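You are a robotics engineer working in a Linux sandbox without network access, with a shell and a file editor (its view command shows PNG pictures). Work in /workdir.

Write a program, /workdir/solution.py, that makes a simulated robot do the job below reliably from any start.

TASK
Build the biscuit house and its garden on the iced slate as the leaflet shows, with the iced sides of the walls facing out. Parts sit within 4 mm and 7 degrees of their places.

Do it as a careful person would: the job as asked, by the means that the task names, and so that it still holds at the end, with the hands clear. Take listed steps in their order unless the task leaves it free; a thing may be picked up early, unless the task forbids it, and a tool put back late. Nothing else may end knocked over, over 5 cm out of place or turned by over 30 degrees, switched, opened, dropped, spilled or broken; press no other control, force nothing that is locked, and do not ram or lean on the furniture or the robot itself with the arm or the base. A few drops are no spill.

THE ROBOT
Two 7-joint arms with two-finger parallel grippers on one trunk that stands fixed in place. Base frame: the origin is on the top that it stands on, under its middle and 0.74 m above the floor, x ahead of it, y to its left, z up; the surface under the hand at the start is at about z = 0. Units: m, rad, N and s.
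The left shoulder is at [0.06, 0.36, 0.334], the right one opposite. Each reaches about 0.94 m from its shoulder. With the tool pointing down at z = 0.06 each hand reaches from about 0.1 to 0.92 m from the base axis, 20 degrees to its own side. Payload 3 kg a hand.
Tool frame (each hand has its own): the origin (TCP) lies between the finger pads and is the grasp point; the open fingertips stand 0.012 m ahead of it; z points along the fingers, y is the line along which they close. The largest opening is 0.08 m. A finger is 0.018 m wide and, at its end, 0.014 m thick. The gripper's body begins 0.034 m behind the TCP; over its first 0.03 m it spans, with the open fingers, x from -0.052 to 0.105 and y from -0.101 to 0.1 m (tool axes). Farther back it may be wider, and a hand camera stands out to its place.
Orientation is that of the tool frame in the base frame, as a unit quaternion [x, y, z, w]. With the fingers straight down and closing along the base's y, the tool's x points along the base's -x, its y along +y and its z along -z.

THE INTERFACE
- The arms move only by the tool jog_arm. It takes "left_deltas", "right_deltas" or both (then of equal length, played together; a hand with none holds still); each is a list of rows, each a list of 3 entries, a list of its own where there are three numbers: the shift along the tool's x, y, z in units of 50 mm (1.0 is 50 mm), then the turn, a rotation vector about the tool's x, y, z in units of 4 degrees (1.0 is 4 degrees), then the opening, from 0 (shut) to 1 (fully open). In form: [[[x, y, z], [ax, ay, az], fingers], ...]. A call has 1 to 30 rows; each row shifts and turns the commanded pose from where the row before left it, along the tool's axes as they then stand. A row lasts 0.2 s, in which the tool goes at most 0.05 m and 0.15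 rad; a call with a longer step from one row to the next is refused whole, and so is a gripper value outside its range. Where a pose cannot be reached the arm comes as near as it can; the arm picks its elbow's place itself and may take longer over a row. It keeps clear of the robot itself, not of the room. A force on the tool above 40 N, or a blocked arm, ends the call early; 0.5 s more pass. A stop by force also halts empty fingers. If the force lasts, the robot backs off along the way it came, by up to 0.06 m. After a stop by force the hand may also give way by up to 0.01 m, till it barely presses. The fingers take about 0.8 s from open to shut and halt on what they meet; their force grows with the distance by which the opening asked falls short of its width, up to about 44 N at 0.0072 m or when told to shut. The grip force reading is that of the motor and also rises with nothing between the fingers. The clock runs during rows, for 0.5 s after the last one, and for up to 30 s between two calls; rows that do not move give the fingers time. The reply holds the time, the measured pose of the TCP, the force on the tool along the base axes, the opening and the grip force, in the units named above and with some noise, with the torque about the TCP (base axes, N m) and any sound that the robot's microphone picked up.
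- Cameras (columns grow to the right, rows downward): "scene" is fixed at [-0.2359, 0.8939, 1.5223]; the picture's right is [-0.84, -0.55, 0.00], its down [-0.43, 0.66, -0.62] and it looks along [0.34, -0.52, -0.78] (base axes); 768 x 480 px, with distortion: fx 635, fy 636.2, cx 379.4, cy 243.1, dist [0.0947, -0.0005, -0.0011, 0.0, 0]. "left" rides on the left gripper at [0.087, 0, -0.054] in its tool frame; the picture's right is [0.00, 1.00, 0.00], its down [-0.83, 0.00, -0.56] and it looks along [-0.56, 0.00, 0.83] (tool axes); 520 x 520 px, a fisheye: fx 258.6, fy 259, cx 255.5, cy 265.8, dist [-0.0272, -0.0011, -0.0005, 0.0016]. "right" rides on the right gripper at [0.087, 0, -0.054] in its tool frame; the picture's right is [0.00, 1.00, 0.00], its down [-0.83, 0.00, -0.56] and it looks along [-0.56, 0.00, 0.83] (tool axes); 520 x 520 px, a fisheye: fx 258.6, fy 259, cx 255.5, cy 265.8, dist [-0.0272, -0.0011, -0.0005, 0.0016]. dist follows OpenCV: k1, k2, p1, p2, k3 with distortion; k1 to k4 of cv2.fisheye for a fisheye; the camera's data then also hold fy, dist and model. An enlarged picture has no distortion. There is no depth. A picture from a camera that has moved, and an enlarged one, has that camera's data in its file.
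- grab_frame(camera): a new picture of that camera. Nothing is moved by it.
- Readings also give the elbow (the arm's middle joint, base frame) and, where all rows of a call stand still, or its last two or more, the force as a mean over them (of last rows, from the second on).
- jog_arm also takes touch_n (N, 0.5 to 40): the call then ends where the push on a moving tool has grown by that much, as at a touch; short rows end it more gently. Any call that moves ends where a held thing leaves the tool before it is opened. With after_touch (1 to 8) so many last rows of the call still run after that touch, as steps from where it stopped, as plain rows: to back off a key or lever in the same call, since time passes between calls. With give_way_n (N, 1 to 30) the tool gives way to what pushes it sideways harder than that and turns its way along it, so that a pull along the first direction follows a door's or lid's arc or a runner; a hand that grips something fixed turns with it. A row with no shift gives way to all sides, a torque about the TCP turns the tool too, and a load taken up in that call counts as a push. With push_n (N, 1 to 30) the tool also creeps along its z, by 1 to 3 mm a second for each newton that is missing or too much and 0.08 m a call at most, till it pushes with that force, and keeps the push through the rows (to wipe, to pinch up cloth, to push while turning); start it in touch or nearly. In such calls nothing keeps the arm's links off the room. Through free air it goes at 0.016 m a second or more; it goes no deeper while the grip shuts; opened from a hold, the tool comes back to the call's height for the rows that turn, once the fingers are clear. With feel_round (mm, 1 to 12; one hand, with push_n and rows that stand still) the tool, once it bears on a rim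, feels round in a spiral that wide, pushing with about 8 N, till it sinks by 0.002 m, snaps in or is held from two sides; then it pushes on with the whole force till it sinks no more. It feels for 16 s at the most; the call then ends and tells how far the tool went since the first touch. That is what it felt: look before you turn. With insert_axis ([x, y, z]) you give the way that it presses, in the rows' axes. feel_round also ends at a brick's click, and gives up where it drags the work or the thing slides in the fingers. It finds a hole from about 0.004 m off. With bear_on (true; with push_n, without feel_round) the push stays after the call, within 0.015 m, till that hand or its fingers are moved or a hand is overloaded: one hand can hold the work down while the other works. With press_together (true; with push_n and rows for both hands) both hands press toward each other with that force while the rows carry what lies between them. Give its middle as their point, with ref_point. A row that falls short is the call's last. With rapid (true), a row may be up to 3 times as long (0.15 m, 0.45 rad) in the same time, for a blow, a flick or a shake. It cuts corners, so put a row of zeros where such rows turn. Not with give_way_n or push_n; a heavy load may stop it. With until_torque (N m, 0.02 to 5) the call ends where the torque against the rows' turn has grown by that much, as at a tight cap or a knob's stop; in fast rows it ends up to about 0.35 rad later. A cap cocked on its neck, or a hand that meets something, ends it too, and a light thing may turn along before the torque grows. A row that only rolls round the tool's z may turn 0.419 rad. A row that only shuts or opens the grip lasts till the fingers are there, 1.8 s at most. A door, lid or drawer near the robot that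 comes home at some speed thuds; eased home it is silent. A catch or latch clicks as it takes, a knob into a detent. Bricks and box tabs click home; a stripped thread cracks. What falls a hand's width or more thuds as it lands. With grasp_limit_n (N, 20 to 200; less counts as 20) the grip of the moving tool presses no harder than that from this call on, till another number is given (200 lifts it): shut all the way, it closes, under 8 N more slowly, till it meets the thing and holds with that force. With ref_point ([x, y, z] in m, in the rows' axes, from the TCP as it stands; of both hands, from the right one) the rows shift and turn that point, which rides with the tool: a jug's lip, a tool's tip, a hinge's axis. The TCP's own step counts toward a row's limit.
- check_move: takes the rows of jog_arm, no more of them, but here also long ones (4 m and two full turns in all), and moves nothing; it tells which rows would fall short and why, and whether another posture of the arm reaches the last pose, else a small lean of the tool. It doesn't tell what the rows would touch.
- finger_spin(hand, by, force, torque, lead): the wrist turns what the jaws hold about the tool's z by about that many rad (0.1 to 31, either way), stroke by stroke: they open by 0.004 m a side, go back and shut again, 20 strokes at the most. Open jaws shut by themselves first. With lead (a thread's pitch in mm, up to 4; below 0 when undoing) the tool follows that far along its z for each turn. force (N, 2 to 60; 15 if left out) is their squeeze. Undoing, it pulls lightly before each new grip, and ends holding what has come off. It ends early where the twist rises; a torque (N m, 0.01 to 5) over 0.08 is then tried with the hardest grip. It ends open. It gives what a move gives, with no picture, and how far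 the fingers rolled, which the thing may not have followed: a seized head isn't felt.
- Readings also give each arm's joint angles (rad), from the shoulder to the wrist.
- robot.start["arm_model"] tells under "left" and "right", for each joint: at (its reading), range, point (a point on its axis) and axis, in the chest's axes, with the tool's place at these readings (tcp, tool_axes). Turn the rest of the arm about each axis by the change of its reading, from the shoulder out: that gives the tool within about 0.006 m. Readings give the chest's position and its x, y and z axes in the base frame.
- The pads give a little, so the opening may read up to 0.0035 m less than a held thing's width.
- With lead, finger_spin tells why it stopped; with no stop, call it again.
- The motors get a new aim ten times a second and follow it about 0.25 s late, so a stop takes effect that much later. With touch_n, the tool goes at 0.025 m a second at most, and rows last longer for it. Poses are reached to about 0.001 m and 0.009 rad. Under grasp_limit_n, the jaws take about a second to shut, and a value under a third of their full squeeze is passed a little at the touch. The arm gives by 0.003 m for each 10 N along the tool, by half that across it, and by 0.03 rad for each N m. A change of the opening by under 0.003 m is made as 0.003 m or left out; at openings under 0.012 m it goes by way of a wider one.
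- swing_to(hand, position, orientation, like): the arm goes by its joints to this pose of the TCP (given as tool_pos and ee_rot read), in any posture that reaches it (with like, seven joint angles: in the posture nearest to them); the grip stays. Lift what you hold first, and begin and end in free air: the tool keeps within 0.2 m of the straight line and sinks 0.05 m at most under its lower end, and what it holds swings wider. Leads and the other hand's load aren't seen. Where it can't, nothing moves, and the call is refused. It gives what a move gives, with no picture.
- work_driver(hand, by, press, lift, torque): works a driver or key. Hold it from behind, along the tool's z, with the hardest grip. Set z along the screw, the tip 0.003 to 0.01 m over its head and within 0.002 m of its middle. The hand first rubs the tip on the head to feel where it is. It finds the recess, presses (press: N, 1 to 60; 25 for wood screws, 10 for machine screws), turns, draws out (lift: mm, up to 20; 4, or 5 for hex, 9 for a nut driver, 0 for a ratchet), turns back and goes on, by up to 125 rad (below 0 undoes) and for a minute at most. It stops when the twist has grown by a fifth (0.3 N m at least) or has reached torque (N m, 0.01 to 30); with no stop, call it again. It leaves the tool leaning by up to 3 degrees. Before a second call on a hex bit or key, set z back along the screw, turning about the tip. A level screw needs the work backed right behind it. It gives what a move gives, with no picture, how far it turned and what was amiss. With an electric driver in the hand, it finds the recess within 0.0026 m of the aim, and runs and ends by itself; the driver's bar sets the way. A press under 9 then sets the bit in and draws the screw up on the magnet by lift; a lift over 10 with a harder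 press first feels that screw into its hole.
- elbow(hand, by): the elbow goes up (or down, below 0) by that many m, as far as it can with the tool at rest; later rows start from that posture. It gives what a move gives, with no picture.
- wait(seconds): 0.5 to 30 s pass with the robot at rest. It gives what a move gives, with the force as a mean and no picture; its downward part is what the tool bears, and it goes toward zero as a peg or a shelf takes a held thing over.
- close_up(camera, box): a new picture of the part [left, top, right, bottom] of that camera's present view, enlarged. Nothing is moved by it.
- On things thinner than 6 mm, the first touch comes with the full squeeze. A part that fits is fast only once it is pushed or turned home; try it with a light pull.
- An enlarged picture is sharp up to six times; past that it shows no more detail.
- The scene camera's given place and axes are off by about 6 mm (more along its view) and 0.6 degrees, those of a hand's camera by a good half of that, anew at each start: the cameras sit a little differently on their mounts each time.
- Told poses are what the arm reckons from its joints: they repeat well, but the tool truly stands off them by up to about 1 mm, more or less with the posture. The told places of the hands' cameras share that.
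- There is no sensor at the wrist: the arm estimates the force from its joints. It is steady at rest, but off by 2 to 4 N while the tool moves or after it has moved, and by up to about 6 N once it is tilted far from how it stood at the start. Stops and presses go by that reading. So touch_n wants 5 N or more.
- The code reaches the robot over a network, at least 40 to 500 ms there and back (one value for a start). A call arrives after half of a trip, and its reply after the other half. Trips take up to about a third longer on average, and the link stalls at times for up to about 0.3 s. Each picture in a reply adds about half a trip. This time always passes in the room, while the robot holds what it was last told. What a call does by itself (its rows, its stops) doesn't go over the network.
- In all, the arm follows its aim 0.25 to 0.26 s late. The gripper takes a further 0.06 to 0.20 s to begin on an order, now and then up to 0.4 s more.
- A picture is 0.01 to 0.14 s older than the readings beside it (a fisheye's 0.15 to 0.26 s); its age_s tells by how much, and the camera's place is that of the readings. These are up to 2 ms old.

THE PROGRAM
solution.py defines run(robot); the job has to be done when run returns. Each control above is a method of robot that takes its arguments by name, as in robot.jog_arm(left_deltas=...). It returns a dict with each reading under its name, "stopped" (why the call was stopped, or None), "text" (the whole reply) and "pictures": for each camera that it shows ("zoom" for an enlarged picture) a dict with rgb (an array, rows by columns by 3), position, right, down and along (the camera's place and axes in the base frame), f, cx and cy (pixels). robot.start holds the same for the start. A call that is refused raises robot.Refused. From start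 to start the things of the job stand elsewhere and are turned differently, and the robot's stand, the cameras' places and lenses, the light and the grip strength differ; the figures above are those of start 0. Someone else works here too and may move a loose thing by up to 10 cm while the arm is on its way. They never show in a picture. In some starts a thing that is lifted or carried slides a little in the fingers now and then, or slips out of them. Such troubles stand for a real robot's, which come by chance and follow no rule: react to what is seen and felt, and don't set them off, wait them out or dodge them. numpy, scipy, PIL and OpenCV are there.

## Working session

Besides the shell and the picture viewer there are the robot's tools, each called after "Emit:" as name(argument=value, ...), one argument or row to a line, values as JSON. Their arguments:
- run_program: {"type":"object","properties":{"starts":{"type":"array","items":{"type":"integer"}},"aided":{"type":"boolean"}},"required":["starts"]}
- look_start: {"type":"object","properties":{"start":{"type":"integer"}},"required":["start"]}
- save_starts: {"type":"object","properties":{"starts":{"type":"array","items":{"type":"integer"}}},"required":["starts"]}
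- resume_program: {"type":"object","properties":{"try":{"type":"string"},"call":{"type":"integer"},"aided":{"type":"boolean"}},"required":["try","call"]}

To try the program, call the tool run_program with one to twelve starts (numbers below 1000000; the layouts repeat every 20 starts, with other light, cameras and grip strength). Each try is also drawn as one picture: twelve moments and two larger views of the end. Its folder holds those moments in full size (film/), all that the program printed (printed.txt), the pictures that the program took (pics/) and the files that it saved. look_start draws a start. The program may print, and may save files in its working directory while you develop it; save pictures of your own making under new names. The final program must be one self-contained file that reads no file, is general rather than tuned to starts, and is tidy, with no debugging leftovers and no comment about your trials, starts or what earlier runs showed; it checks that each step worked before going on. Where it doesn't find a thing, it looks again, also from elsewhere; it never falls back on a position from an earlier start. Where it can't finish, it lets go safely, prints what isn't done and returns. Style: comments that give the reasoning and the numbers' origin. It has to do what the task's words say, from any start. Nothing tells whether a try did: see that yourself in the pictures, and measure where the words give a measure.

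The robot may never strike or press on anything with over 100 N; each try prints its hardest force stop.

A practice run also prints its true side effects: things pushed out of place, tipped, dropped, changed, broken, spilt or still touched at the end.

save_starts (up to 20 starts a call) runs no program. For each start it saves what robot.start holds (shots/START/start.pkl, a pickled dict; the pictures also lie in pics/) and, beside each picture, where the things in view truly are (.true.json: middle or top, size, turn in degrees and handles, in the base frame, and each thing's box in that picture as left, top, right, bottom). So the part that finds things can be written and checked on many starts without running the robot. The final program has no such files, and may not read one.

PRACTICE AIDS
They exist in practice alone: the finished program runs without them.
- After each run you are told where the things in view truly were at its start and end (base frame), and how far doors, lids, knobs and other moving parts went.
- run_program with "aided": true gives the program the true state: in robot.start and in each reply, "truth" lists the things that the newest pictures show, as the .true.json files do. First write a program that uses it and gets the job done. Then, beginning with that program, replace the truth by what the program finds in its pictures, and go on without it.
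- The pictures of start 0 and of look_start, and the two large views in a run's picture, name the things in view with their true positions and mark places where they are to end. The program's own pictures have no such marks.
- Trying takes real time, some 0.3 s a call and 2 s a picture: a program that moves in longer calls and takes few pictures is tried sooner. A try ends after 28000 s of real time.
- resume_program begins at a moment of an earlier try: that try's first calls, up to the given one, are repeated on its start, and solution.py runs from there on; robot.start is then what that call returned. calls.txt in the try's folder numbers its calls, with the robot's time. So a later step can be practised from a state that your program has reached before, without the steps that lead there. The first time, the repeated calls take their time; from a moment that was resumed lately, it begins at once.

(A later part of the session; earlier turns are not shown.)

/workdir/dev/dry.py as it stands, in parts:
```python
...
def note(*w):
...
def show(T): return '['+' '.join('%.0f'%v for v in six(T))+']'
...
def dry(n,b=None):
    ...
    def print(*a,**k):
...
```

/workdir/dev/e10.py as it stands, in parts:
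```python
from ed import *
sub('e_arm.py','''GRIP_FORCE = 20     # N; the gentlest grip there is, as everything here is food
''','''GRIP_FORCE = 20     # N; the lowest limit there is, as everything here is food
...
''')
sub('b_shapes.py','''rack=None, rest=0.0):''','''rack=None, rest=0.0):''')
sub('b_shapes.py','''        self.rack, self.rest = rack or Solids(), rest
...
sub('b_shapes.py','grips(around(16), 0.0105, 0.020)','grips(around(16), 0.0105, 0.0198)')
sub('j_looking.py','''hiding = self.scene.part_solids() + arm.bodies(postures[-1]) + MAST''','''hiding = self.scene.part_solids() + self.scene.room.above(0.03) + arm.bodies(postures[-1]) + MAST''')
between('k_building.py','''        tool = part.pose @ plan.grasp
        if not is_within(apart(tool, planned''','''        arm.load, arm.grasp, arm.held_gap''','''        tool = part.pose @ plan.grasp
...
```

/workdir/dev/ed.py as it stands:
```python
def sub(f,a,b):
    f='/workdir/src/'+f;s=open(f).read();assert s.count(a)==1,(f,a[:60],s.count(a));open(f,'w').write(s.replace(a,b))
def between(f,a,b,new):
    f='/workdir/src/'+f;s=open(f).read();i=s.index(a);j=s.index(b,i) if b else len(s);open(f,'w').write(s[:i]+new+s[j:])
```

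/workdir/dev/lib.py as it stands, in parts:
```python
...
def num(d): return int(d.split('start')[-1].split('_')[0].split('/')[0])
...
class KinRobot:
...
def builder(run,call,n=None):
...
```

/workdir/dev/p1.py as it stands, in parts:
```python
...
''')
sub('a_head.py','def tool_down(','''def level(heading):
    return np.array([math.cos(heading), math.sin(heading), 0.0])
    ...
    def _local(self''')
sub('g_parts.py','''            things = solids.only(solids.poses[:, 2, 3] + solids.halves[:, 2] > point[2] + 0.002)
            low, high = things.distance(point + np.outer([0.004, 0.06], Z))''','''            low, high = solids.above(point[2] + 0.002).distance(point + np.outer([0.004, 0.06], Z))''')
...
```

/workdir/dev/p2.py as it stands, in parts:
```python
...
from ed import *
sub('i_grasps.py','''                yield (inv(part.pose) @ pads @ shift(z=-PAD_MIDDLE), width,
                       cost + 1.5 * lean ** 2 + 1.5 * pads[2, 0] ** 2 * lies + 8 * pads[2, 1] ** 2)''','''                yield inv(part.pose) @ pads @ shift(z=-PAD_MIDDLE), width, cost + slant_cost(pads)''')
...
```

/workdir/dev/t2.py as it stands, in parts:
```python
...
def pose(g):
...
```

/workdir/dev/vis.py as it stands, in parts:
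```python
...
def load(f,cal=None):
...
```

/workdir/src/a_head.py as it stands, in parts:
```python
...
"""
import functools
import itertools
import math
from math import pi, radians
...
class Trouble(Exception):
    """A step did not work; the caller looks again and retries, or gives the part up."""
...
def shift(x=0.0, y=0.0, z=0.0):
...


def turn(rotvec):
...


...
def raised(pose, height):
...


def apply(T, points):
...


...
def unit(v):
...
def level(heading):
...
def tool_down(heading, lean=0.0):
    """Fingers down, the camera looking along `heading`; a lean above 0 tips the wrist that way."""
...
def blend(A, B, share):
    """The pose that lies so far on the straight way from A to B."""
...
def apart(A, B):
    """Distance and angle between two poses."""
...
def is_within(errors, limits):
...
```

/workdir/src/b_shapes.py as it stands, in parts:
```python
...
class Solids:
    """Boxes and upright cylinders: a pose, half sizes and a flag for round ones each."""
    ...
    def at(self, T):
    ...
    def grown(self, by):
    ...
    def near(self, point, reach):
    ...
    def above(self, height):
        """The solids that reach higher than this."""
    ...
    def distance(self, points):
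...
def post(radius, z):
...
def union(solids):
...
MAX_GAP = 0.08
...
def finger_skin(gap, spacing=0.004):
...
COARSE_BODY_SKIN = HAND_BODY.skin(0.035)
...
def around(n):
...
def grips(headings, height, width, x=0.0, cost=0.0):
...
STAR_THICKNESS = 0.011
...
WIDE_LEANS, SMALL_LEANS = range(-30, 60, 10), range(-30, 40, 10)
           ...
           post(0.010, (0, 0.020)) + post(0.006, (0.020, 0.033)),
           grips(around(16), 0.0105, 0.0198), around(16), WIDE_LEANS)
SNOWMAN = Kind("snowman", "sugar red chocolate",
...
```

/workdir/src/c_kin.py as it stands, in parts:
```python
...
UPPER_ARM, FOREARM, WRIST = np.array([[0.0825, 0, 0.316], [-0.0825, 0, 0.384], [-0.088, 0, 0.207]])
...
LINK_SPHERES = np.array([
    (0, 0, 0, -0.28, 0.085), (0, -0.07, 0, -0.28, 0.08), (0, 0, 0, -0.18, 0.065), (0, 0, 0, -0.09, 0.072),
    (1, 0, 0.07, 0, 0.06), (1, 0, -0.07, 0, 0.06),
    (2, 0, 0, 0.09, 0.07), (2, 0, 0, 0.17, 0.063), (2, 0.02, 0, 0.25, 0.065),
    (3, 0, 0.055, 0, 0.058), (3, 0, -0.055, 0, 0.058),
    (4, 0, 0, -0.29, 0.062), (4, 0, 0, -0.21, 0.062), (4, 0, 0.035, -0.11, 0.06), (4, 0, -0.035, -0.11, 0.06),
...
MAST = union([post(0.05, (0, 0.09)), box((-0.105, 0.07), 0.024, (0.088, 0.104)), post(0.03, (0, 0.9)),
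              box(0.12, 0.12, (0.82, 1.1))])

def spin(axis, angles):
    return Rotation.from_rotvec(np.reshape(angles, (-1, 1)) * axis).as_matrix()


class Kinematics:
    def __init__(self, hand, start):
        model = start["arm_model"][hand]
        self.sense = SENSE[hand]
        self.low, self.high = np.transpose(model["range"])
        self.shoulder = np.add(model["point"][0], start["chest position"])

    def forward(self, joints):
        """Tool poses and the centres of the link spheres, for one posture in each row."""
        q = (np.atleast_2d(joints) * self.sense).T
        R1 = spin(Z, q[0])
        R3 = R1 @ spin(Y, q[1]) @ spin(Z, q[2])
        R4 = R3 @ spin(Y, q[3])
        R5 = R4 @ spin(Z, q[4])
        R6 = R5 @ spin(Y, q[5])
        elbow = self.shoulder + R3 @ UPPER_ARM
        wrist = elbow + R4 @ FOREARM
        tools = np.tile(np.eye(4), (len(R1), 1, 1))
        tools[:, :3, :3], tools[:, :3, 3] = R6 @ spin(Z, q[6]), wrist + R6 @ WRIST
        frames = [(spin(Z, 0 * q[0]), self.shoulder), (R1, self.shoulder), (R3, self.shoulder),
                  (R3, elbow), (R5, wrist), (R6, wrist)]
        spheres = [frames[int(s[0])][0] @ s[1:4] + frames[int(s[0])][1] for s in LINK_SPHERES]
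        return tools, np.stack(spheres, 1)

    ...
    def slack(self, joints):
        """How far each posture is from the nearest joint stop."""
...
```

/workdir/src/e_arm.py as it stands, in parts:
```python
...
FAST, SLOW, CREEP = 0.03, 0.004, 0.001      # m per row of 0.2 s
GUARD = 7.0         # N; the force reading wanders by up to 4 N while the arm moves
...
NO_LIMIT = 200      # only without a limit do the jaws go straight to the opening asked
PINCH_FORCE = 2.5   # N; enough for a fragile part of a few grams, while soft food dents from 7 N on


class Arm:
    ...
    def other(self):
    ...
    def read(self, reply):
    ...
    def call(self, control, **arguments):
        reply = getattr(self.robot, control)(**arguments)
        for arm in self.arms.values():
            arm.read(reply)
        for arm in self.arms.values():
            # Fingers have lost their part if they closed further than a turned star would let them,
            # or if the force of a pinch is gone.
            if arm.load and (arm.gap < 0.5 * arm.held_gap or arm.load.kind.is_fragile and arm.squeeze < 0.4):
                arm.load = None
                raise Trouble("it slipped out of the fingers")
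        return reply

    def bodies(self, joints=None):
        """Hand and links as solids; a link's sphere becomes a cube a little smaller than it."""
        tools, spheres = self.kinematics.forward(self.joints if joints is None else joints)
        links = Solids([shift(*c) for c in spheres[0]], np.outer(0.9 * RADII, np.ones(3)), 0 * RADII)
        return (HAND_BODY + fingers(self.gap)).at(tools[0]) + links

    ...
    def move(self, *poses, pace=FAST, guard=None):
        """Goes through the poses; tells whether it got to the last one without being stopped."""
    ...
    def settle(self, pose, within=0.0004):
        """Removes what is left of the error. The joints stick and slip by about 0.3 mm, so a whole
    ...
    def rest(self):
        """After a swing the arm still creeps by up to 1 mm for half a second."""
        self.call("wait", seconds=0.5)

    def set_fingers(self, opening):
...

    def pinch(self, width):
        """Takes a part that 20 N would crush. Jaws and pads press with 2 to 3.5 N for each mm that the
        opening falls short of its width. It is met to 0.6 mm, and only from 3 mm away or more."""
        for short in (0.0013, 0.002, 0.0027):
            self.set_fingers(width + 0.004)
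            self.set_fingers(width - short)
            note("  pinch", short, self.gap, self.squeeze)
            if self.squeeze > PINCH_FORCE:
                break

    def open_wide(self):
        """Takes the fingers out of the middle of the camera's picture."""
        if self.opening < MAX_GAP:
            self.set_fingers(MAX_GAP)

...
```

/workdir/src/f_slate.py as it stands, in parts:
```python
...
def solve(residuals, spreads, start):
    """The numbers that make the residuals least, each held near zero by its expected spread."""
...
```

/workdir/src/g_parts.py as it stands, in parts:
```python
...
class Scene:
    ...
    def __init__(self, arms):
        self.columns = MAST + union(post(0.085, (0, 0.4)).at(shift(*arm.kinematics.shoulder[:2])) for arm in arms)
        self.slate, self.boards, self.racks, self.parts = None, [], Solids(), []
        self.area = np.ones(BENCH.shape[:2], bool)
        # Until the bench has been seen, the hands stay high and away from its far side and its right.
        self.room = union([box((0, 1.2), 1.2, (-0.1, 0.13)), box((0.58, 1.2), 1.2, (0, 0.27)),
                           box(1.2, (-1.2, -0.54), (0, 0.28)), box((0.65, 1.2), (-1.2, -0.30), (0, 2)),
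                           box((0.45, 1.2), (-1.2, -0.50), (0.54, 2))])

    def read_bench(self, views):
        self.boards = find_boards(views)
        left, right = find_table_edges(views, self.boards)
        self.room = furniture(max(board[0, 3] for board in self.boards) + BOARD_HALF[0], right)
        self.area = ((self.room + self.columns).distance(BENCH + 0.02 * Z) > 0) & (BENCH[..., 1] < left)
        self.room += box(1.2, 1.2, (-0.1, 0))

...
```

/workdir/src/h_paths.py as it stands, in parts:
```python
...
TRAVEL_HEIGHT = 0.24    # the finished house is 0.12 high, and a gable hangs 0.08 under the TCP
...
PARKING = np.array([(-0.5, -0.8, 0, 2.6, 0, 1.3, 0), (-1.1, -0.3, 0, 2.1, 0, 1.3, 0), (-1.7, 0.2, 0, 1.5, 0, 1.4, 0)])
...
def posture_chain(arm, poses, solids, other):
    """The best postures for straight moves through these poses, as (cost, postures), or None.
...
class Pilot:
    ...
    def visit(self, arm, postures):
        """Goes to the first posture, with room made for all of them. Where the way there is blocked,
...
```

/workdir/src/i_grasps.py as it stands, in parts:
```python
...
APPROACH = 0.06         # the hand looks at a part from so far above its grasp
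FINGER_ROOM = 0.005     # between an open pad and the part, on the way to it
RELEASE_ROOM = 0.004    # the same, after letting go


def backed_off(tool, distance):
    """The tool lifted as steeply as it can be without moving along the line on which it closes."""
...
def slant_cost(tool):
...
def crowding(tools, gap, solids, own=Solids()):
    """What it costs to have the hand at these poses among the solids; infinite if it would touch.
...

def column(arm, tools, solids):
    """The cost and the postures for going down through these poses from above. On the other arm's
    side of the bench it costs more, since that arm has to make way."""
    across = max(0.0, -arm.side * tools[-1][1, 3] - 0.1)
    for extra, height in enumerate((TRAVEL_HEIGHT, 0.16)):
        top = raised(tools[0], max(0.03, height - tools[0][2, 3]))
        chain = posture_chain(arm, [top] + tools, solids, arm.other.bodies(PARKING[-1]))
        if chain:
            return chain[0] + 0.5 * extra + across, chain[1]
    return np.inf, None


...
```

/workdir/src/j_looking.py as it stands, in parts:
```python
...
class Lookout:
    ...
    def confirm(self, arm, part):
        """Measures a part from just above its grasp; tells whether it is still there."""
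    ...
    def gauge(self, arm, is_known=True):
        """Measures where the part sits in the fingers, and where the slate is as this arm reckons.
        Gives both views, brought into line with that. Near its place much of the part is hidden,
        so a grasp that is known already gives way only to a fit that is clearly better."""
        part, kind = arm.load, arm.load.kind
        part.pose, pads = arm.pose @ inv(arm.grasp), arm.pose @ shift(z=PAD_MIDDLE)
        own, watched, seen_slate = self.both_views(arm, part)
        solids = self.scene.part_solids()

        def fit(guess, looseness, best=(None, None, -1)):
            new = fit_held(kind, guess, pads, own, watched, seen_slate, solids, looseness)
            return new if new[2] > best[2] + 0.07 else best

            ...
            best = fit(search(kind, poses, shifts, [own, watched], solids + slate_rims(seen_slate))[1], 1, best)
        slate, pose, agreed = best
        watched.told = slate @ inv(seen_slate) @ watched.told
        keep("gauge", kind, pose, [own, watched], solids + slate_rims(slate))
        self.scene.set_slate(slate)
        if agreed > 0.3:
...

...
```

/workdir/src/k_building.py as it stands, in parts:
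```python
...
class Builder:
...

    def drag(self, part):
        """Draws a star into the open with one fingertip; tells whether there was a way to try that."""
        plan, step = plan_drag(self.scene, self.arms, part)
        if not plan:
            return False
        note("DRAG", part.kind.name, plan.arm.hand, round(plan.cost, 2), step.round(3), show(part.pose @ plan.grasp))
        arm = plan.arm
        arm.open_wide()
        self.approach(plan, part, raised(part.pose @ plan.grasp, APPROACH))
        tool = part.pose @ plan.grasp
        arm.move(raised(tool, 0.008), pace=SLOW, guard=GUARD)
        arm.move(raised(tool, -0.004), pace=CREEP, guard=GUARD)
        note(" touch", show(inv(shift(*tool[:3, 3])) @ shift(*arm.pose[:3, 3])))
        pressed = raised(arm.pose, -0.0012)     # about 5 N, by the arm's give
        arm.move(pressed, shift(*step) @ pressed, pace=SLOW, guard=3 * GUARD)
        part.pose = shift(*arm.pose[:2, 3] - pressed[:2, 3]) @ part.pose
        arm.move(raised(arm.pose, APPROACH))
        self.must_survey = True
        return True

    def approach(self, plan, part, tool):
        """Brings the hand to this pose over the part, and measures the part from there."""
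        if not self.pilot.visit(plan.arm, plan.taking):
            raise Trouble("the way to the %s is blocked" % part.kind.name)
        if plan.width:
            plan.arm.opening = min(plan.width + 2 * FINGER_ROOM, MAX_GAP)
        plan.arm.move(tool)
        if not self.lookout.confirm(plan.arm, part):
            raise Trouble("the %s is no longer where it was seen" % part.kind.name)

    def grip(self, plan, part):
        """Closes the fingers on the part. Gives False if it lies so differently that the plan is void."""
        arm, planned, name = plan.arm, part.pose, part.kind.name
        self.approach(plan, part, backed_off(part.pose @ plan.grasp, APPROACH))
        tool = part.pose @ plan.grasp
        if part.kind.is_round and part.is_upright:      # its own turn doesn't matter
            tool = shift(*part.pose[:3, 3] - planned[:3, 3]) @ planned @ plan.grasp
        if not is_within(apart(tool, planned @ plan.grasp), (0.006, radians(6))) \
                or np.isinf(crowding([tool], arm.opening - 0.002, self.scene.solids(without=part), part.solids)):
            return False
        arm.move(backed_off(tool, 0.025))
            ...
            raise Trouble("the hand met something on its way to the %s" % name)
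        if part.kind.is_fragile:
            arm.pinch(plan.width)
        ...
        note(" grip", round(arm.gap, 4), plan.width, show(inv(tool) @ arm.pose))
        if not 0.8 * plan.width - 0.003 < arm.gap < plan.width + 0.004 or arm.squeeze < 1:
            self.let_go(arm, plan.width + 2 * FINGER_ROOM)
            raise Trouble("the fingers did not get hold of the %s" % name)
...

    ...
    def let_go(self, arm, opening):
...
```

View /workdir/pics/m.png

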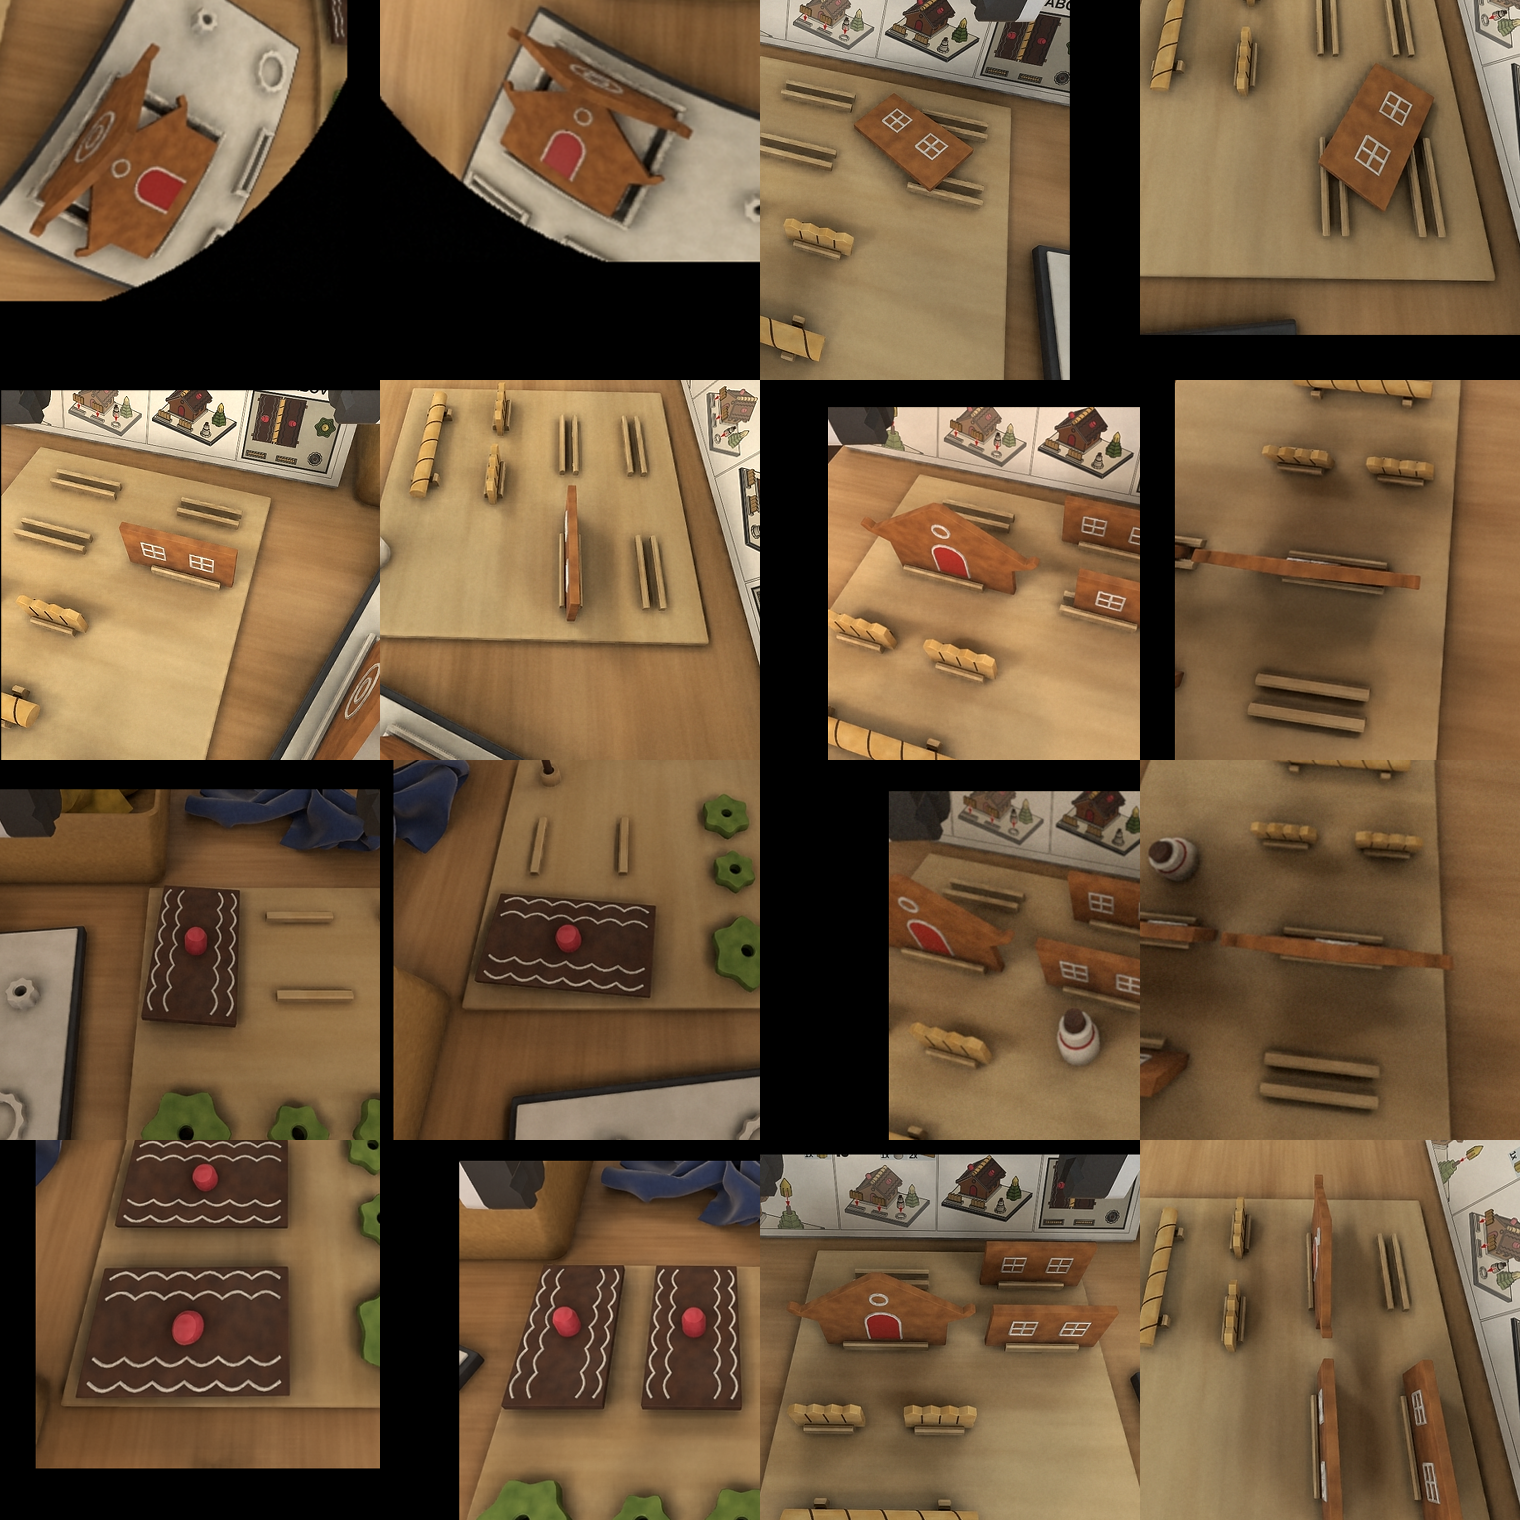

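```bash
cd /workdir; python - <<'E'
import glob,numpy as np
for nm in ('roll','tip'):
    R=[]
    for f in glob.glob('runs/022*/log.txt'):
        for l in open(f):
            w=l.split()
            if len(w)>3 and w[1]=='X' and w[2]==nm: R.append([float(x) for x in w[3:12]]+[int(f.split('start')[1][:2])])
    R=np.array(R);print(nm,len(R))
    for lo in np.arange(11.9,13.8,.3) if nm=='roll' else np.arange(18.5,19.9,.3):
        m=(R[:,2]>=lo)&(R[:,2]<lo+.3)&(R[:,1]-R[:,2]>4);print('%.1f'%lo,np.sort(R[m,6]), 'max first',R[m,4].max(initial=0))
E
grep -h "near the robot" runs/021*/log.txt | grep '!!' | cut -c1-200 | head; grep -c "near the robot" runs/021*/log.txt
```

```text
roll 120
11.9 [0.  0.  0.  0.  0.1 0.1 0.1 0.1 0.2 2.  2.3 2.6 2.8 4.2] max first 17.6
12.2 [0.  0.  0.  0.1 0.1 1.4 2.5 2.6 4.  4.  4.1 4.4 5. ] max first 5.0
12.5 [0.  0.  0.  0.  0.  0.1 0.1 1.  1.5 1.7 2.  2.2 4.  4.5 4.9 5.  5.4] max first 5.6
12.8 [0.  0.1 0.5 1.3 1.6 1.6 1.8 1.9 2.  2.1 2.4 2.4] max first 2.3
13.1 [0.  0.1 0.1 0.2 0.2 0.3 0.5 0.6 0.8 0.9 1.1 1.5 1.6 1.9 1.9 2. ] max first 1.9
13.4 [0.  0.  0.  0.  0.1 0.1 0.1 0.1 0.1 0.3 0.5 0.8 0.9 1.2 1.4] max first 1.2
13.7 [] max first 0.0
tip 90
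18.5 [0.  0.  0.  0.1 0.2 0.5 0.7 0.8 1.9 2.1 2.5 2.5 2.8 3.5 3.5 4.1 7.9] max first 7.9
18.8 [0.  0.  0.  0.1 0.1 0.1 0.1 0.3 0.5 0.5 1.5 2.5 2.6 2.7 2.9 7.6] max first 8.0
19.1 [0.  0.  0.1 0.1 0.1 0.1 0.1 0.2 1.1 1.9 2.5 2.8] max first 2.8
19.4 [0.  0.  0.  0.  0.  0.1 0.1 0.1 0.1 0.2 0.5 0.6 0.9 1.2] max first 1.4
19.7 [0.  0.  0.1 0.1 0.2 1.6] max first 1.1
runs/021_start48/log.txt:0
runs/021_start49/log.txt:0
runs/021_start51/log.txt:0
runs/021_start52/log.txt:0
runs/021_start54/log.txt:0
runs/021_start55/log.txt:0
runs/021_start58/log.txt:0
runs/021_start59/log.txt:0
runs/021_start60/log.txt:0
runs/021_start65/log.txt:0
```

```bash
cd /workdir; export OMP_NUM_THREADS=1; cp -r src /tmp/src_021; python - <<'E'
import sys;sys.path.insert(0,'dev')
from ed import *
sub('a_head.py','import functools\n','import functools\nimport heapq\n')
sub('b_shapes.py','''           grips(around(16), 0.0105, 0.0198), around(16), WIDE_LEANS)''',
'''           # Beside a board's edge the fingers may have to take it higher up, where they hold less of it.
           [g for height, cost in ((0.0105, 0.0), (0.015, 0.7), (0.020, 2.5)) for between in (0, 1)
            for g in grips(around(16) + between * pi / 16, height, 0.020, cost=cost + 0.3 * between)],
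           around(16), WIDE_LEANS)''')
sub('e_arm.py','''PINCH_FORCE = 2.5   # N; enough for a fragile part of a few grams, while soft food dents from 7 N on
''','''PINCH_FORCE = 1.2   # N; enough for a fragile part of a few grams, while soft food dents from 7 N on
# By how much the opening falls short of a fragile part's width. Jaws and pads press with 2 to 3.5 N
# for each mm, and meet an opening to 0.6 mm. The last two steps are for a part that is thinner than it should be.
PINCH_STEPS = 0.0008, 0.0010, 0.0012, 0.0014, 0.0016, 0.0024, 0.0034
''')
between('e_arm.py','        for arm in self.arms.values():\n            # Fingers have lost','        return reply','''        for arm in self.arms.values():
            # A star that turns between the pads gets thinner, but not by half.
            if arm.load and (arm.gap < 0.5 * arm.held_gap or "left the tool" in (reply.get("stopped") or "")):
                arm.lose()
''')
sub('e_arm.py','''    def bodies(self, joints=None):''','''    def lose(self):
        name, self.load = self.load.kind.name, None
        raise Trouble("the %s slipped out of the fingers" % name)

    def bodies(self, joints=None):''')
between('e_arm.py','    def pinch(self, width):','    def open_wide','''    def pinch(self, width):
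        """Takes a part that 20 N would crush, asking a little more each time until the pads bear on it.
        The jaws make no steps under 3 mm, so each try starts from the open hand."""
        wide = self.opening
        for short in PINCH_STEPS:
            self.set_fingers(wide)
            self.set_fingers(width - short)
            first = self.squeeze
            self.rest()
            note("  pinch", short, self.gap, first, self.squeeze)
            if self.squeeze > PINCH_FORCE:
                break

''')
sub('e_arm.py','''        """After a swing the arm still creeps by up to 1 mm for half a second."""''','''        """Arm and fingers still creep by up to 1 mm for half a second after a move."""''')
sub('j_looking.py','''        slate, pose, agreed = best
''','''        slate, pose, agreed = best
        if agreed < 0.5 and arm.squeeze < PINCH_FORCE / 3:
            arm.lose()
''')
sub('g_parts.py','''        self.columns = MAST + union(post(0.085, (0, 0.4)).at(shift(*arm.kinematics.shoulder[:2])) for arm in arms)
        self.slate, self.boards, self.racks, self.parts = None, [], Solids(), []
''','''        # The arms' columns are 0.085 in radius, and the robot keeps its hands 0.025 away from them.
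        self.columns = MAST + union(post(0.108, (0, 0.4)).at(shift(*arm.kinematics.shoulder[:2])) for arm in arms)
        self.slate, self.boards, self.racks, self.parts = None, [], Solids(), []
        self.dead_ends = []     # the poses that an arm has failed to reach, each with that arm
''')
sub('g_parts.py','(self.room + self.columns).distance','(self.room + self.columns.grown(-0.02)).distance')
sub('i_grasps.py','''FINGER_ROOM = 0.005     # between an open pad and the part, on the way to it
RELEASE_ROOM = 0.004    # the same, after letting go
''','''FINGER_ROOMS = (0.005, 0.0), (0.003, 1.0)   # between an open pad and the part on the way to it, and its cost
RELEASE_ROOM = 0.004    # the same, after letting go
''')
between('i_grasps.py','def column(',None,'''def column(scene, arm, tools, solids):
    """The cost and the postures for going down through these poses from above. It costs more where
    this arm has failed before, and on the other arm's side of the bench, since that one has to make way."""
    cost = max(0.0, -arm.side * tools[-1][1, 3] - 0.1) + sum(
        3 for failed, end in scene.dead_ends for tool in tools
        if failed is arm and is_within(apart(tool, end), (0.015, radians(18))))
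    for extra, height in enumerate((TRAVEL_HEIGHT, 0.16)):
        top = raised(tools[0], max(0.03, height - tools[0][2, 3]))
        chain = posture_chain(arm, [top] + tools, solids, arm.other.bodies(PARKING[-1]))
        if chain:
            return cost + chain[0] + 0.5 * extra, chain[1]
    return np.inf, None


class Plan:
    """Which arm takes a part how, and its postures, from the top down, at both ends of the move."""

    def __init__(self, arm, grasp, width, opening, taking, putting=None):
        self.arm, self.grasp, self.width, self.opening = arm, grasp, width, opening
        self.taking, self.putting, self.cost = taking, putting, None


def cheapest(choices):
    """The best plan, or None. A choice is a cost with either a plan or further choices, whose costs
    add to it. The cheapest one is always followed up first, so most are never worked out."""
    heap, order = [(0.0, 0, choices)], itertools.count(1)
    while heap:
        cost, _, choice = heapq.heappop(heap)
        if isinstance(choice, Plan):
            choice.cost = cost
            return choice
        for extra, further in choice:
            if np.isfinite(extra):
                heapq.heappush(heap, (cost + extra, next(order), further))
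    return None


def plan_move(scene, arms, part, way, failures=()):
    """The best plan to take the part and bring it along this way (in the base frame), or None.
    For a part that is in a hand already, only the putting down is planned. An arm's grasp that
    has failed before is chosen less readily."""
    solids, fixed, known = scene.solids(without=part) + scene.columns, scene.solids() + MAST, {}

    def once(function, *arguments, key):
        """Turning a round part at its place leads to the same poses again and again."""
        key = function, key[0], (key[1].round(4) + 0).tobytes()
        if key not in known:
            known[key] = function(*arguments)
        return known[key]

    def room_to_take(grasp, width, opening):
        taking = [backed_off(part.pose @ grasp, distance) for distance in (APPROACH, 0.025, 0)]
        yield crowding(taking[1:], opening, solids, part.solids), room_to_put(arms, grasp, width, opening, taking[::2])

    def room_to_put(arms, grasp, width, opening, taking):
        for angle in part.kind.turns:
            putting = [pose @ turn(angle * Z) @ grasp for pose in way]
            cost = slant_cost(putting[-1]) + once(crowding, [backed_off(putting[-1], 0.025)] + putting[1:],
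                                                  width + 2 * RELEASE_ROOM, solids, key=(None, putting[-1]))
            for arm in arms:
                doubt = sum(a is arm and is_within(apart(g, grasp), (0.006, radians(15))) for a, g in failures)
                yield cost + doubt, postures(arm, grasp, width, opening, taking, [putting[0], putting[-1]])

    def postures(arm, grasp, width, opening, taking, putting):
        cost, first = once(column, scene, arm, taking, fixed, key=(arm, taking[-1])) if taking else (0.0, None)
        if np.isfinite(cost):
            extra, second = once(column, scene, arm, putting, fixed, key=(arm, putting[-1]))
            yield cost + extra, Plan(arm, grasp, width, opening, first, second)

    for arm in arms:
        if arm.load is part:
            return cheapest(room_to_put([arm], arm.grasp, arm.gap, None, None))
    return cheapest((cost + extra, room_to_take(grasp, width, min(width + 2 * room, MAX_GAP)))
                    for grasp, width, cost in grasps(part) for room, extra in FINGER_ROOMS)


def plan_drag(scene, arms, part):
    """For a star that lies where no hand fits round it: a plan to draw it into the open with one
    fingertip on its top, and the shift. The open hand slants so that the rest of it stays clear."""
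    solids, fixed = (scene.solids(without=part) + scene.columns).near(part.middle, 0.35), scene.solids() + MAST
    floor, radius = scene.floor(part.middle), part.kind.radius
    low, tall = solids.above(floor + 0.002), fixed.above(0.06)
    slants = []     # each with its lowest corner at the origin
    for heading, lean, tilt in itertools.product(around(36), (30, 40, 50), (-40, -30, -20, -10, 10, 20, 30, 40)):
        slant = tool_down(heading, radians(lean)) @ turn(radians(tilt) * X)
        corners = apply(slant, finger_skin(MAX_GAP))
        slants.append(shift(*-corners[corners[:, 2].argmin()]) @ slant)

    def openness(point):
        """Beyond 0.2 from the arms' columns, 0.11 from other tall things and 0.03 from low ones, a hand is free."""
        return (min(0.2, scene.columns.distance(point + 0.06 * Z)) + min(0.11, tall.distance(point + 0.06 * Z))
                + 2 * min(0.03, low.distance(point) - radius))

    def touches(step):
        # Pressed ahead of its middle, the star trails behind the fingertip instead of swerving.
        for ahead, aside, cost in ((0.4, 0, 0.0), (0.6, 0, 0.4), (0.6, -0.8, 0.8), (0.6, 0.8, 0.8)):
            spot = part.middle + apply(turn(aside * Z), ahead * radius * unit(step)) + STAR_THICKNESS / 2 * Z
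            for tool in shift(*spot) @ slants:
                if solids.distance(apply(tool, COARSE_BODY_SKIN)).min() > 0.003:
                    yield cost + slant_cost(tool), room([raised(tool, APPROACH), tool, shift(*step) @ tool])

    def room(tools):
        yield crowding(tools + [blend(*tools[1:], 0.5)], MAX_GAP, solids), postures(tools)

    def postures(tools):
        for arm in arms:
            cost, chain = column(scene, arm, tools, fixed)
            yield cost, Plan(arm, inv(part.pose) @ tools[1], None, MAX_GAP, chain)

    ways = []
    for step in [length * level(heading) for heading in around(24) for length in (0.04, 0.07, 0.10, 0.15)]:
        line = part.middle + np.outer(np.linspace(0, 1, 12), step)
        gaps = low.distance(line)
        if gaps.min() >= min(gaps[0], radius) and {scene.floor(point) for point in line} == {floor}:
            ways.append((openness(line[-1]) - 0.1 * norm(step), tuple(step)))
    for _, step in sorted((way for way in ways if way[0] > openness(part.middle) + 0.01), reverse=True)[:8]:
        if plan := cheapest(touches(np.array(step))):
            return plan, np.array(step)
    return None, None
''')
between('k_building.py','    def drag(self, part):','        if part.kind.is_fragile:','''    def drag(self, part):
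        """Draws a star into the open with one fingertip; tells whether there was a way to try that."""
        plan, step = plan_drag(self.scene, self.arms, part)
        if not plan:
            return False
        note("DRAG", part.kind.name, plan.arm.hand, round(plan.cost, 2), step.round(3), show(part.pose @ plan.grasp))
        arm = plan.arm
        self.approach(plan, part, raised(part.pose @ plan.grasp, APPROACH))
        tool = part.pose @ plan.grasp
        self.descend(arm, raised(tool, 0.008), part)
        arm.move(raised(tool, -0.004), pace=CREEP, guard=GUARD)
        note(" touch", show(inv(shift(*tool[:3, 3])) @ shift(*arm.pose[:3, 3])))
        pressed = raised(arm.pose, -0.0012)     # about 5 N, by the arm's give
        arm.move(pressed, shift(*step) @ pressed, pace=SLOW, guard=3 * GUARD)
        part.pose = shift(*arm.pose[:2, 3] - pressed[:2, 3]) @ part.pose
        arm.move(raised(arm.pose, APPROACH))
        self.must_survey = True
        return True

    def approach(self, plan, part, tool):
        """Brings the hand to this pose over the part, and measures the part from there."""
        is_there, plan.arm.opening = self.pilot.visit(plan.arm, plan.taking), plan.opening
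        if not (is_there and (plan.arm.move(tool) or plan.arm.move(tool, pace=SLOW, guard=GUARD))):
            self.scene.dead_ends.append((plan.arm, tool))
            raise Trouble("the way to the %s is blocked" % part.kind.name)
        if not self.lookout.confirm(plan.arm, part):
            raise Trouble("the %s is no longer where it was seen" % part.kind.name)

    def descend(self, arm, tool, part):
        """The last of the way to a part. The force reading may jump by itself, but not twice at one spot."""
        if not any(arm.move(tool, pace=SLOW, guard=GUARD) or apart(arm.pose, tool)[0] < 0.002 for _ in range(2)):
            self.scene.dead_ends.append((arm, tool))
            arm.move(backed_off(arm.pose, APPROACH))
            raise Trouble("the hand met something on its way to the %s" % part.kind.name)

    def grip(self, plan, part):
        """Closes the fingers on the part. Gives False if it lies so differently that the plan is void."""
        arm, planned, name = plan.arm, part.pose, part.kind.name
        self.approach(plan, part, backed_off(part.pose @ plan.grasp, APPROACH))
        tool = part.pose @ plan.grasp
        if part.kind.is_round and part.is_upright:      # its own turn doesn't matter
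            tool = shift(*part.pose[:3, 3] - planned[:3, 3]) @ planned @ plan.grasp
        solids = self.scene.solids(without=part).grown(-0.001)      # measuring again shifts it by about that
        if not is_within(apart(tool, planned @ plan.grasp), (0.006, radians(8))) \\
                or np.isinf(crowding([tool], arm.opening, solids, part.solids)):
            return False
        arm.move(backed_off(tool, 0.025))
        arm.settle(backed_off(tool, 0.025), 0.0007)
        self.descend(arm, tool, part)
''')
sub('k_building.py','''arm.squeeze < 1:
            self.let_go(arm, plan.width + 2 * FINGER_ROOM)''','''arm.squeeze < PINCH_FORCE:
            self.let_go(arm, plan.opening)''')
E
grep -n "FINGER_ROOM\b" src/*.py; cat dev/dry.py; cat dev/t20.py | head -30
```

```text
"""Kinematic dry run with perfect vision."""
__name__='x';exec(open('/workdir/dev/t20.py').read())
STAT={};VERB=os.environ.get('V')
def note(*w):
    if w[0] in('no route','TROUBLE','STAGE','DRAG','HANDOVER') or VERB: STAT['log'].append(' '.join(map(str,w)))
    if w[0]=='PLAN' and (w[3]>2.5): STAT['log'].append('%s %s %.1f'%w[1:4])
    if w[0]=='TROUBLE':
        STAT['tr']+=1
        if STAT['tr']>2: raise KeyboardInterrupt
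def show(T): return '['+' '.join('%.0f'%v for v in six(T))+']'
def keep(*a):pass
def dcall(self,control,**a):
    b=STAT['b']
    if control=='swing_to':
        q=np.array(a['like']);STAT['sw']+=1;STAT['len']+=np.abs(q-self.joints).max()
        STAT['zmax']=max(STAT['zmax'],self.kinematics.forward(q)[0][0,2,3]);self.joints=q
        self.pose=self.kinematics.forward(q)[0][0]
    if control=='jog_arm':
        for r in a[self.hand+'_deltas']:
            T=self.pose@shift(*np.array(r[0])*ROW_SHIFT)@turn(np.array(r[1])*ROW_TURN)
            if norm(r[0])+norm(r[1])>0:
                q=self.joints
                for _ in range(5):
                    F=self.kinematics.forward(np.r_[[q],q+1e-5*np.eye(7)])[0];e=lambda A,B:np.r_[B[:3,3]-A[:3,3],.2*rotvec_of(B@inv(A))]
                    J=np.array([e(F[0],f) for f in F[1:]]).T/1e-5;er=e(F[0],T)
                    if norm(er)<1e-4:break
                    q=np.clip(q+J.T@np.linalg.solve(J@J.T+1e-5*np.eye(6),er),self.kinematics.low,self.kinematics.high)
                if norm(er)>.002: STAT['log'].append('!jog unreachable '+self.hand+show(T));break
                self.joints=q
            self.pose=T
        c=clearance(self,self.joints,self.other.bodies())[0];own=self.kinematics.self_clearance(*self.kinematics.forward(self.joints))[0]
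        if (c<.015 or own<.025) and not STAT.get('ho'):STAT['log'].append('!near %s %.3f own %.3f'%(self.hand,c,own))
        w=STAT.get('w',0.01) or .01;self.gap=max(self.opening,w-.001);self.squeeze=5*(self.opening<w-.001)
    return {'stopped':None,'text':''}
Arm.call=dcall
Arm.snap=lambda *a:None
_grip=Builder.grip
def grip(self,plan,*a,**k): STAT['w']=plan.width;return _grip(self,plan,*a,**k)
Builder.grip=grip
Lookout.confirm=lambda *a:True
def gauge(self,arm,is_known=True):
    if not is_known and not self.is_watched: STAT['log'].append('unwatched '+arm.load.kind.name)
    arm.load.pose=arm.pose@inv(arm.grasp)
Lookout.gauge=gauge
Lookout.inspect=Lookout.remeasure=lambda *a:True
Builder.stick_offset=lambda *a:np.eye(4)
def slate_views(self):
    n=sum(self.aim(arm,apply(self.scene.slate,.04*Z),h*arm.side,52,.33) for arm,h in itertools.product(self.free_arms(),(-130,-40,30)[:4-len(self.free_arms())]))
    if n<3:STAT['log'].append('slate views %d'%n)
Lookout.slate_views=slate_views
def survey(self,places,views=None):
    n=sum(len(self.bench_views(a)) for a in self.free_arms())
    if n<14 and not places:STAT['log'].append('bench views %d'%n)
Lookout.survey=survey
def dry(n,b=None):
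    b=b or true_builder(n);STAT.update(b=b,log=[],sw=0,len=0,zmax=0,tr=0);t0=time.time()
    try: b.lookout.survey([]);b.build();b.finish()
    except KeyboardInterrupt:pass
    print(n,'done',sum(p.part is not None for p in b.places),'swings',STAT['sw'],'len %.0f zmax %.2f cpu %.0f |'%(STAT['len'],STAT['zmax'],time.time()-t0),('\n' if VERB else '; ').join(STAT['log'])[:9000 if VERB else 700],flush=True)
if not os.environ.get('LIB'):
    _p=print
    def print(*a,**k):
        if not str(a[0]).startswith(('Looking','Not done')):_p(*a,**k)
    for n in map(int,sys.argv[1:]): dry(n)
exec(open('/workdir/dev/lib.py').read())
def true_builder(n):
    b=Builder(KinRobot(n));t=true_scene(n);t.columns=b.scene.columns;b.scene.__dict__.update(t.__dict__);return b
def breakdown(b,P,p,way):
    sc=b.scene;S=sc.solids(without=p)+sc.columns;a=P.arm;F=b.scene.solids()+MAST
    tk=[backed_off(p.pose@P.grasp,d) for d in(APPROACH,.025,0)];end=a.kinematics.forward(P.putting[-1])[0][0]
    sp=min((turn(x*Z) for x in p.kind.turns),key=lambda s:apart(sc.slate@way[-1]@s@P.grasp,end)[1]);pu=[sc.slate@w@sp@P.grasp for w in way]
    g=[c for G,w,c in grasps(p) if np.allclose(G,P.grasp)][0]
    return 'g%.1f c%.1f,%.1f k%.1f,%.1f'%(g,crowding(tk[1:],P.width+2*FINGER_ROOM,S,p.solids),crowding([backed_off(pu[-1],.025)]+pu[1:],P.width+2*RELEASE_ROOM,S),column(a,tk[::2],F)[0],column(a,[pu[0],pu[-1]],F)[0])
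if __name__=='__main__':
  for n in map(int,sys.argv[1:]):
    b=true_builder(n);sc=b.scene;o=[];t0=time.time()
    for pl in b.places:
            c=[p for p in sc.parts if p.kind is pl.kind and not p.place]
            if not c:continue
            P,p=min([(b.plan(p,pl.way),p) for p in c],key=lambda q:q[0].cost if q[0] else 99)
            lean=P and np.degrees(np.arctan2(P.grasp[2,0],-P.grasp[2,2]))
            o.append(pl.kind.name[:6]+(' %s %.1f/%.0f (%s)'%(P.arm.hand[0],P.cost,lean,breakdown(b,P,p,pl.way)) if P else ' NONE!!! %s'%p.pose[:3,3].round(3))) if not P or P.cost>2.5 else 0
            p.pose=sc.slate@pl.pose;p.place=pl
    print(n,round(time.time()-t0),'; '.join(o),flush=True)
```

```bash
cd /workdir/dev; export OMP_NUM_THREADS=1; cat > t69.py <<'E'
import os;os.environ['LIB']='1'
exec(open('/workdir/dev/dry.py').read())
for a in sys.argv[1:]:
    run,call=a.split(':');b,P=builder('021_start'+run,int(call));print(a,end=' ');dry(0,b)
E
(python t69.py 48:594 60:534 60:716 > /tmp/a.txt 2>&1 &  python t69.py 54:882 52:807 59:693 > /tmp/b.txt 2>&1; wait); cat /tmp/a.txt /tmp/b.txt | cut -c1-900
```

```text
48:594 Looking again: no grasp suits the medium star.
Looking again: no grasp suits the medium star.
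Looking again: no grasp suits the medium star.
0 done 9 swings 36 len 62 zmax 0.40 cpu 50 | TROUBLE no grasp suits the medium star; TROUBLE no grasp suits the medium star; TROUBLE no grasp suits the medium star
60:534 Looking again: the way to the tiny star is blocked.
0 done 16 swings 75 len 105 zmax 0.47 cpu 93 | DRAG tiny star right 2.6 [0.1 0.  0. ] [206 -472 33 20 -138 -3]; tiny star right 4.2; !jog unreachable right[311 -530 76 95 132 -17]; !jog unreachable right[311 -530 88 95 132 -17]; !near right 0.471 own 0.016; TROUBLE the way to the tiny star is blocked; !near right 0.223 own 0.016; !jog unreachable right[311 -530 210 95 132 -17]; !jog unreachable right[311 -530 210 95 132 -17]; STAGE meringue tip right 3.5 [ 0.27 -0.42  0.01] [0 2 21 92 -112 34]; tiny star right 5.6
60:716 Looking again: the way to the tiny star is blocked.
0 done 16 swings 77 len 108 zmax 0.50 cpu 140 | STAGE meringue tip right 3.99 [ 0.27 -0.42  0.01] [0 2 21 92 -112 34]; STAGE meringue tip right 1.71 [ 0.27 -0.32  0.01] [1 2 21 80 -120 29]; tiny star right 3.3; !jog unreachable right[302 -505 76 93 133 -16]; !near right 0.466 own 0.014; !jog unreachable right[302 -505 96 93 133 -16]; !near right 0.466 own 0.008; TROUBLE the way to the tiny star is blocked; !near right 0.208 own 0.008; !jog unreachable right[302 -505 212 93 133 -16]; !jog unreachable right[302 -505 212 93 133 -16]; DRAG tiny star right 0.58 [ 0.035 -0.02   0.   ] [287 -460 33 32 -135 1]; tiny star right 3.0; !jog unreachable right[337 -525 240 93 133 -16]
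54:882 0 done 16 swings 74 len 114 zmax 0.51 cpu 85 | DRAG medium star right 5.14 [0.1 0.  0. ] [193 -368 43 17 -124 -17]; DRAG medium star right 1.04 [0.1 0.  0. ] [253 -409 49 81 -112 -5]; medium star right 3.0; tiny star left 2.8
52:807 0 done 16 swings 37 len 65 zmax 0.46 cpu 42 | 
59:693 0 done 16 swings 50 len 55 zmax 0.47 cpu 31 | 
```

```bash
cd /workdir; export OMP_NUM_THREADS=1; python - <<'E'
import sys;sys.path.insert(0,'dev')
from ed import *
between('c_kin.py','def spin(axis','class Kinematics','''def spin(axis, angles):
    """A rotation matrix about this axis for each angle."""
    cross = np.cross(np.eye(3), axis)
    angles = np.reshape(angles, (-1, 1, 1))
    return np.eye(3) + np.sin(angles) * cross + (1 - np.cos(angles)) * (cross @ cross)


''')
between('c_kin.py','    def forward(self','    def postures','''    def frames(self, joints):
        """For one posture in each row: the links' frames as (turn, origin), then the tool's."""
        q = (np.atleast_2d(joints) * self.sense).T
        R1 = spin(Z, q[0])
        R3 = R1 @ spin(Y, q[1]) @ spin(Z, q[2])
        R4 = R3 @ spin(Y, q[3])
        R5 = R4 @ spin(Z, q[4])
        R6 = R5 @ spin(Y, q[5])
        elbow = self.shoulder + R3 @ UPPER_ARM
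        wrist = elbow + R4 @ FOREARM
        return [(spin(Z, 0 * q[0]), self.shoulder), (R1, self.shoulder), (R3, self.shoulder),
                (R3, elbow), (R5, wrist), (R6, wrist), (R6 @ spin(Z, q[6]), wrist + R6 @ WRIST)]

    def forward(self, joints):
        """Tool poses and the centres of the link spheres, for one posture in each row."""
        *links, (turns, origins) = self.frames(joints)
        tools = np.tile(np.eye(4), (len(turns), 1, 1))
        tools[:, :3, :3], tools[:, :3, 3] = turns, origins
        return tools, np.stack([links[int(s[0])][0] @ s[1:4] + links[int(s[0])][1] for s in LINK_SPHERES], 1)

    def follow(self, joints, T):
        """Where these postures get to when the tool goes straight to T with the least motion of the
        joints, as the robot's own moves do; and which of them arrive."""
        for _ in range(7):
            frames = self.frames(joints)
            R, tcp = frames[-1]
            error = np.c_[T[:3, 3] - tcp, Rotation.from_matrix(T[:3, :3] @ np.swapaxes(R, 1, 2)).as_rotvec()]
            # The joints turn about z and y of their frames by turns.
            axes = np.stack([frame[0][:, :, 2 - i % 2] for i, frame in enumerate(frames)], 1) * self.sense[:, None]
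            rates = np.dstack([np.cross(axes, np.stack([tcp - frame[1] for frame in frames], 1)), axes])
            step = (rates @ np.linalg.solve(np.swapaxes(rates, 1, 2) @ rates + 1e-5 * np.eye(6), error[..., None]))[..., 0]
            joints = joints + step / np.maximum(1, norm(step, axis=1, keepdims=True) / 0.3)
        return joints, norm(error, axis=1) < 0.002

''')
E
cd dev; cat > t70.py <<'E'
from lib import *
errs=[]
for run in ('021_start48','021_start52','021_start59','021_start60','021_start58'):
    b=Builder(KinRobot(num(run)));A={a.hand:a for a in b.arms};last={}
    for l in open('/workdir/runs/%s/trace.txt'%run):
        w=l.split();q=np.array(re.findall(r'\[([^\]]*)\]',l)[1].split(),float);h=w[4];k=A[h].kinematics
        if w[3]=='jog_arm' and h in last:
            T0,T1=k.forward(np.array([last[h],q]))[0]
            if apart(T0,T1)[0]>.04:
                p,ok=k.follow(last[h][None],T1);o=k.postures(T1);n=o[((o-last[h])**2).sum(1).argmin()] if len(o) else q*9
                errs.append((np.abs(p[0]-q).max(),np.abs(n-q).max(),np.abs(last[h]-q).max(),ok[0],k.slack(q)))
        last[h]=q
E=np.array(errs);print(len(E),np.percentile(E[:,:3],[50,90,99,100],axis=0),E[:,3].mean());print(E[np.argsort(-E[:,0])[:8]])
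Q=k.postures(T1);t=time.time();k.follow(Q,raised(T1,.1));print(len(Q),time.time()-t);t=time.time();k.postures(T1);print(time.time()-t)
print(np.abs(spin(Y,[.3])-Rotation.from_rotvec([0,.3,0]).as_matrix()).max())
E
python t70.py
```

```text
376 [[0.0087 0.0424 0.277 ]
 [0.0406 0.1583 0.523 ]
 [0.0976 0.7617 0.794 ]
 [0.6175 1.2204 1.4   ]] 0.9946808510638298
[[0.6175 0.7512 1.4    0.     0.1779]
 [0.6148 0.0116 0.816  1.     0.005 ]
 [0.2031 0.086  0.422  1.     0.0037]
 [0.0996 0.0209 0.279  1.     0.5849]
 [0.0969 0.0055 0.098  1.     0.4919]
 [0.0955 0.337  0.494  1.     0.288 ]
 [0.0885 0.1065 0.577  1.     0.2129]
 [0.0859 0.0804 0.245  1.     0.112 ]]
62 0.008664846420288086
0.0013127326965332031
1.1102230246251565e-16
```

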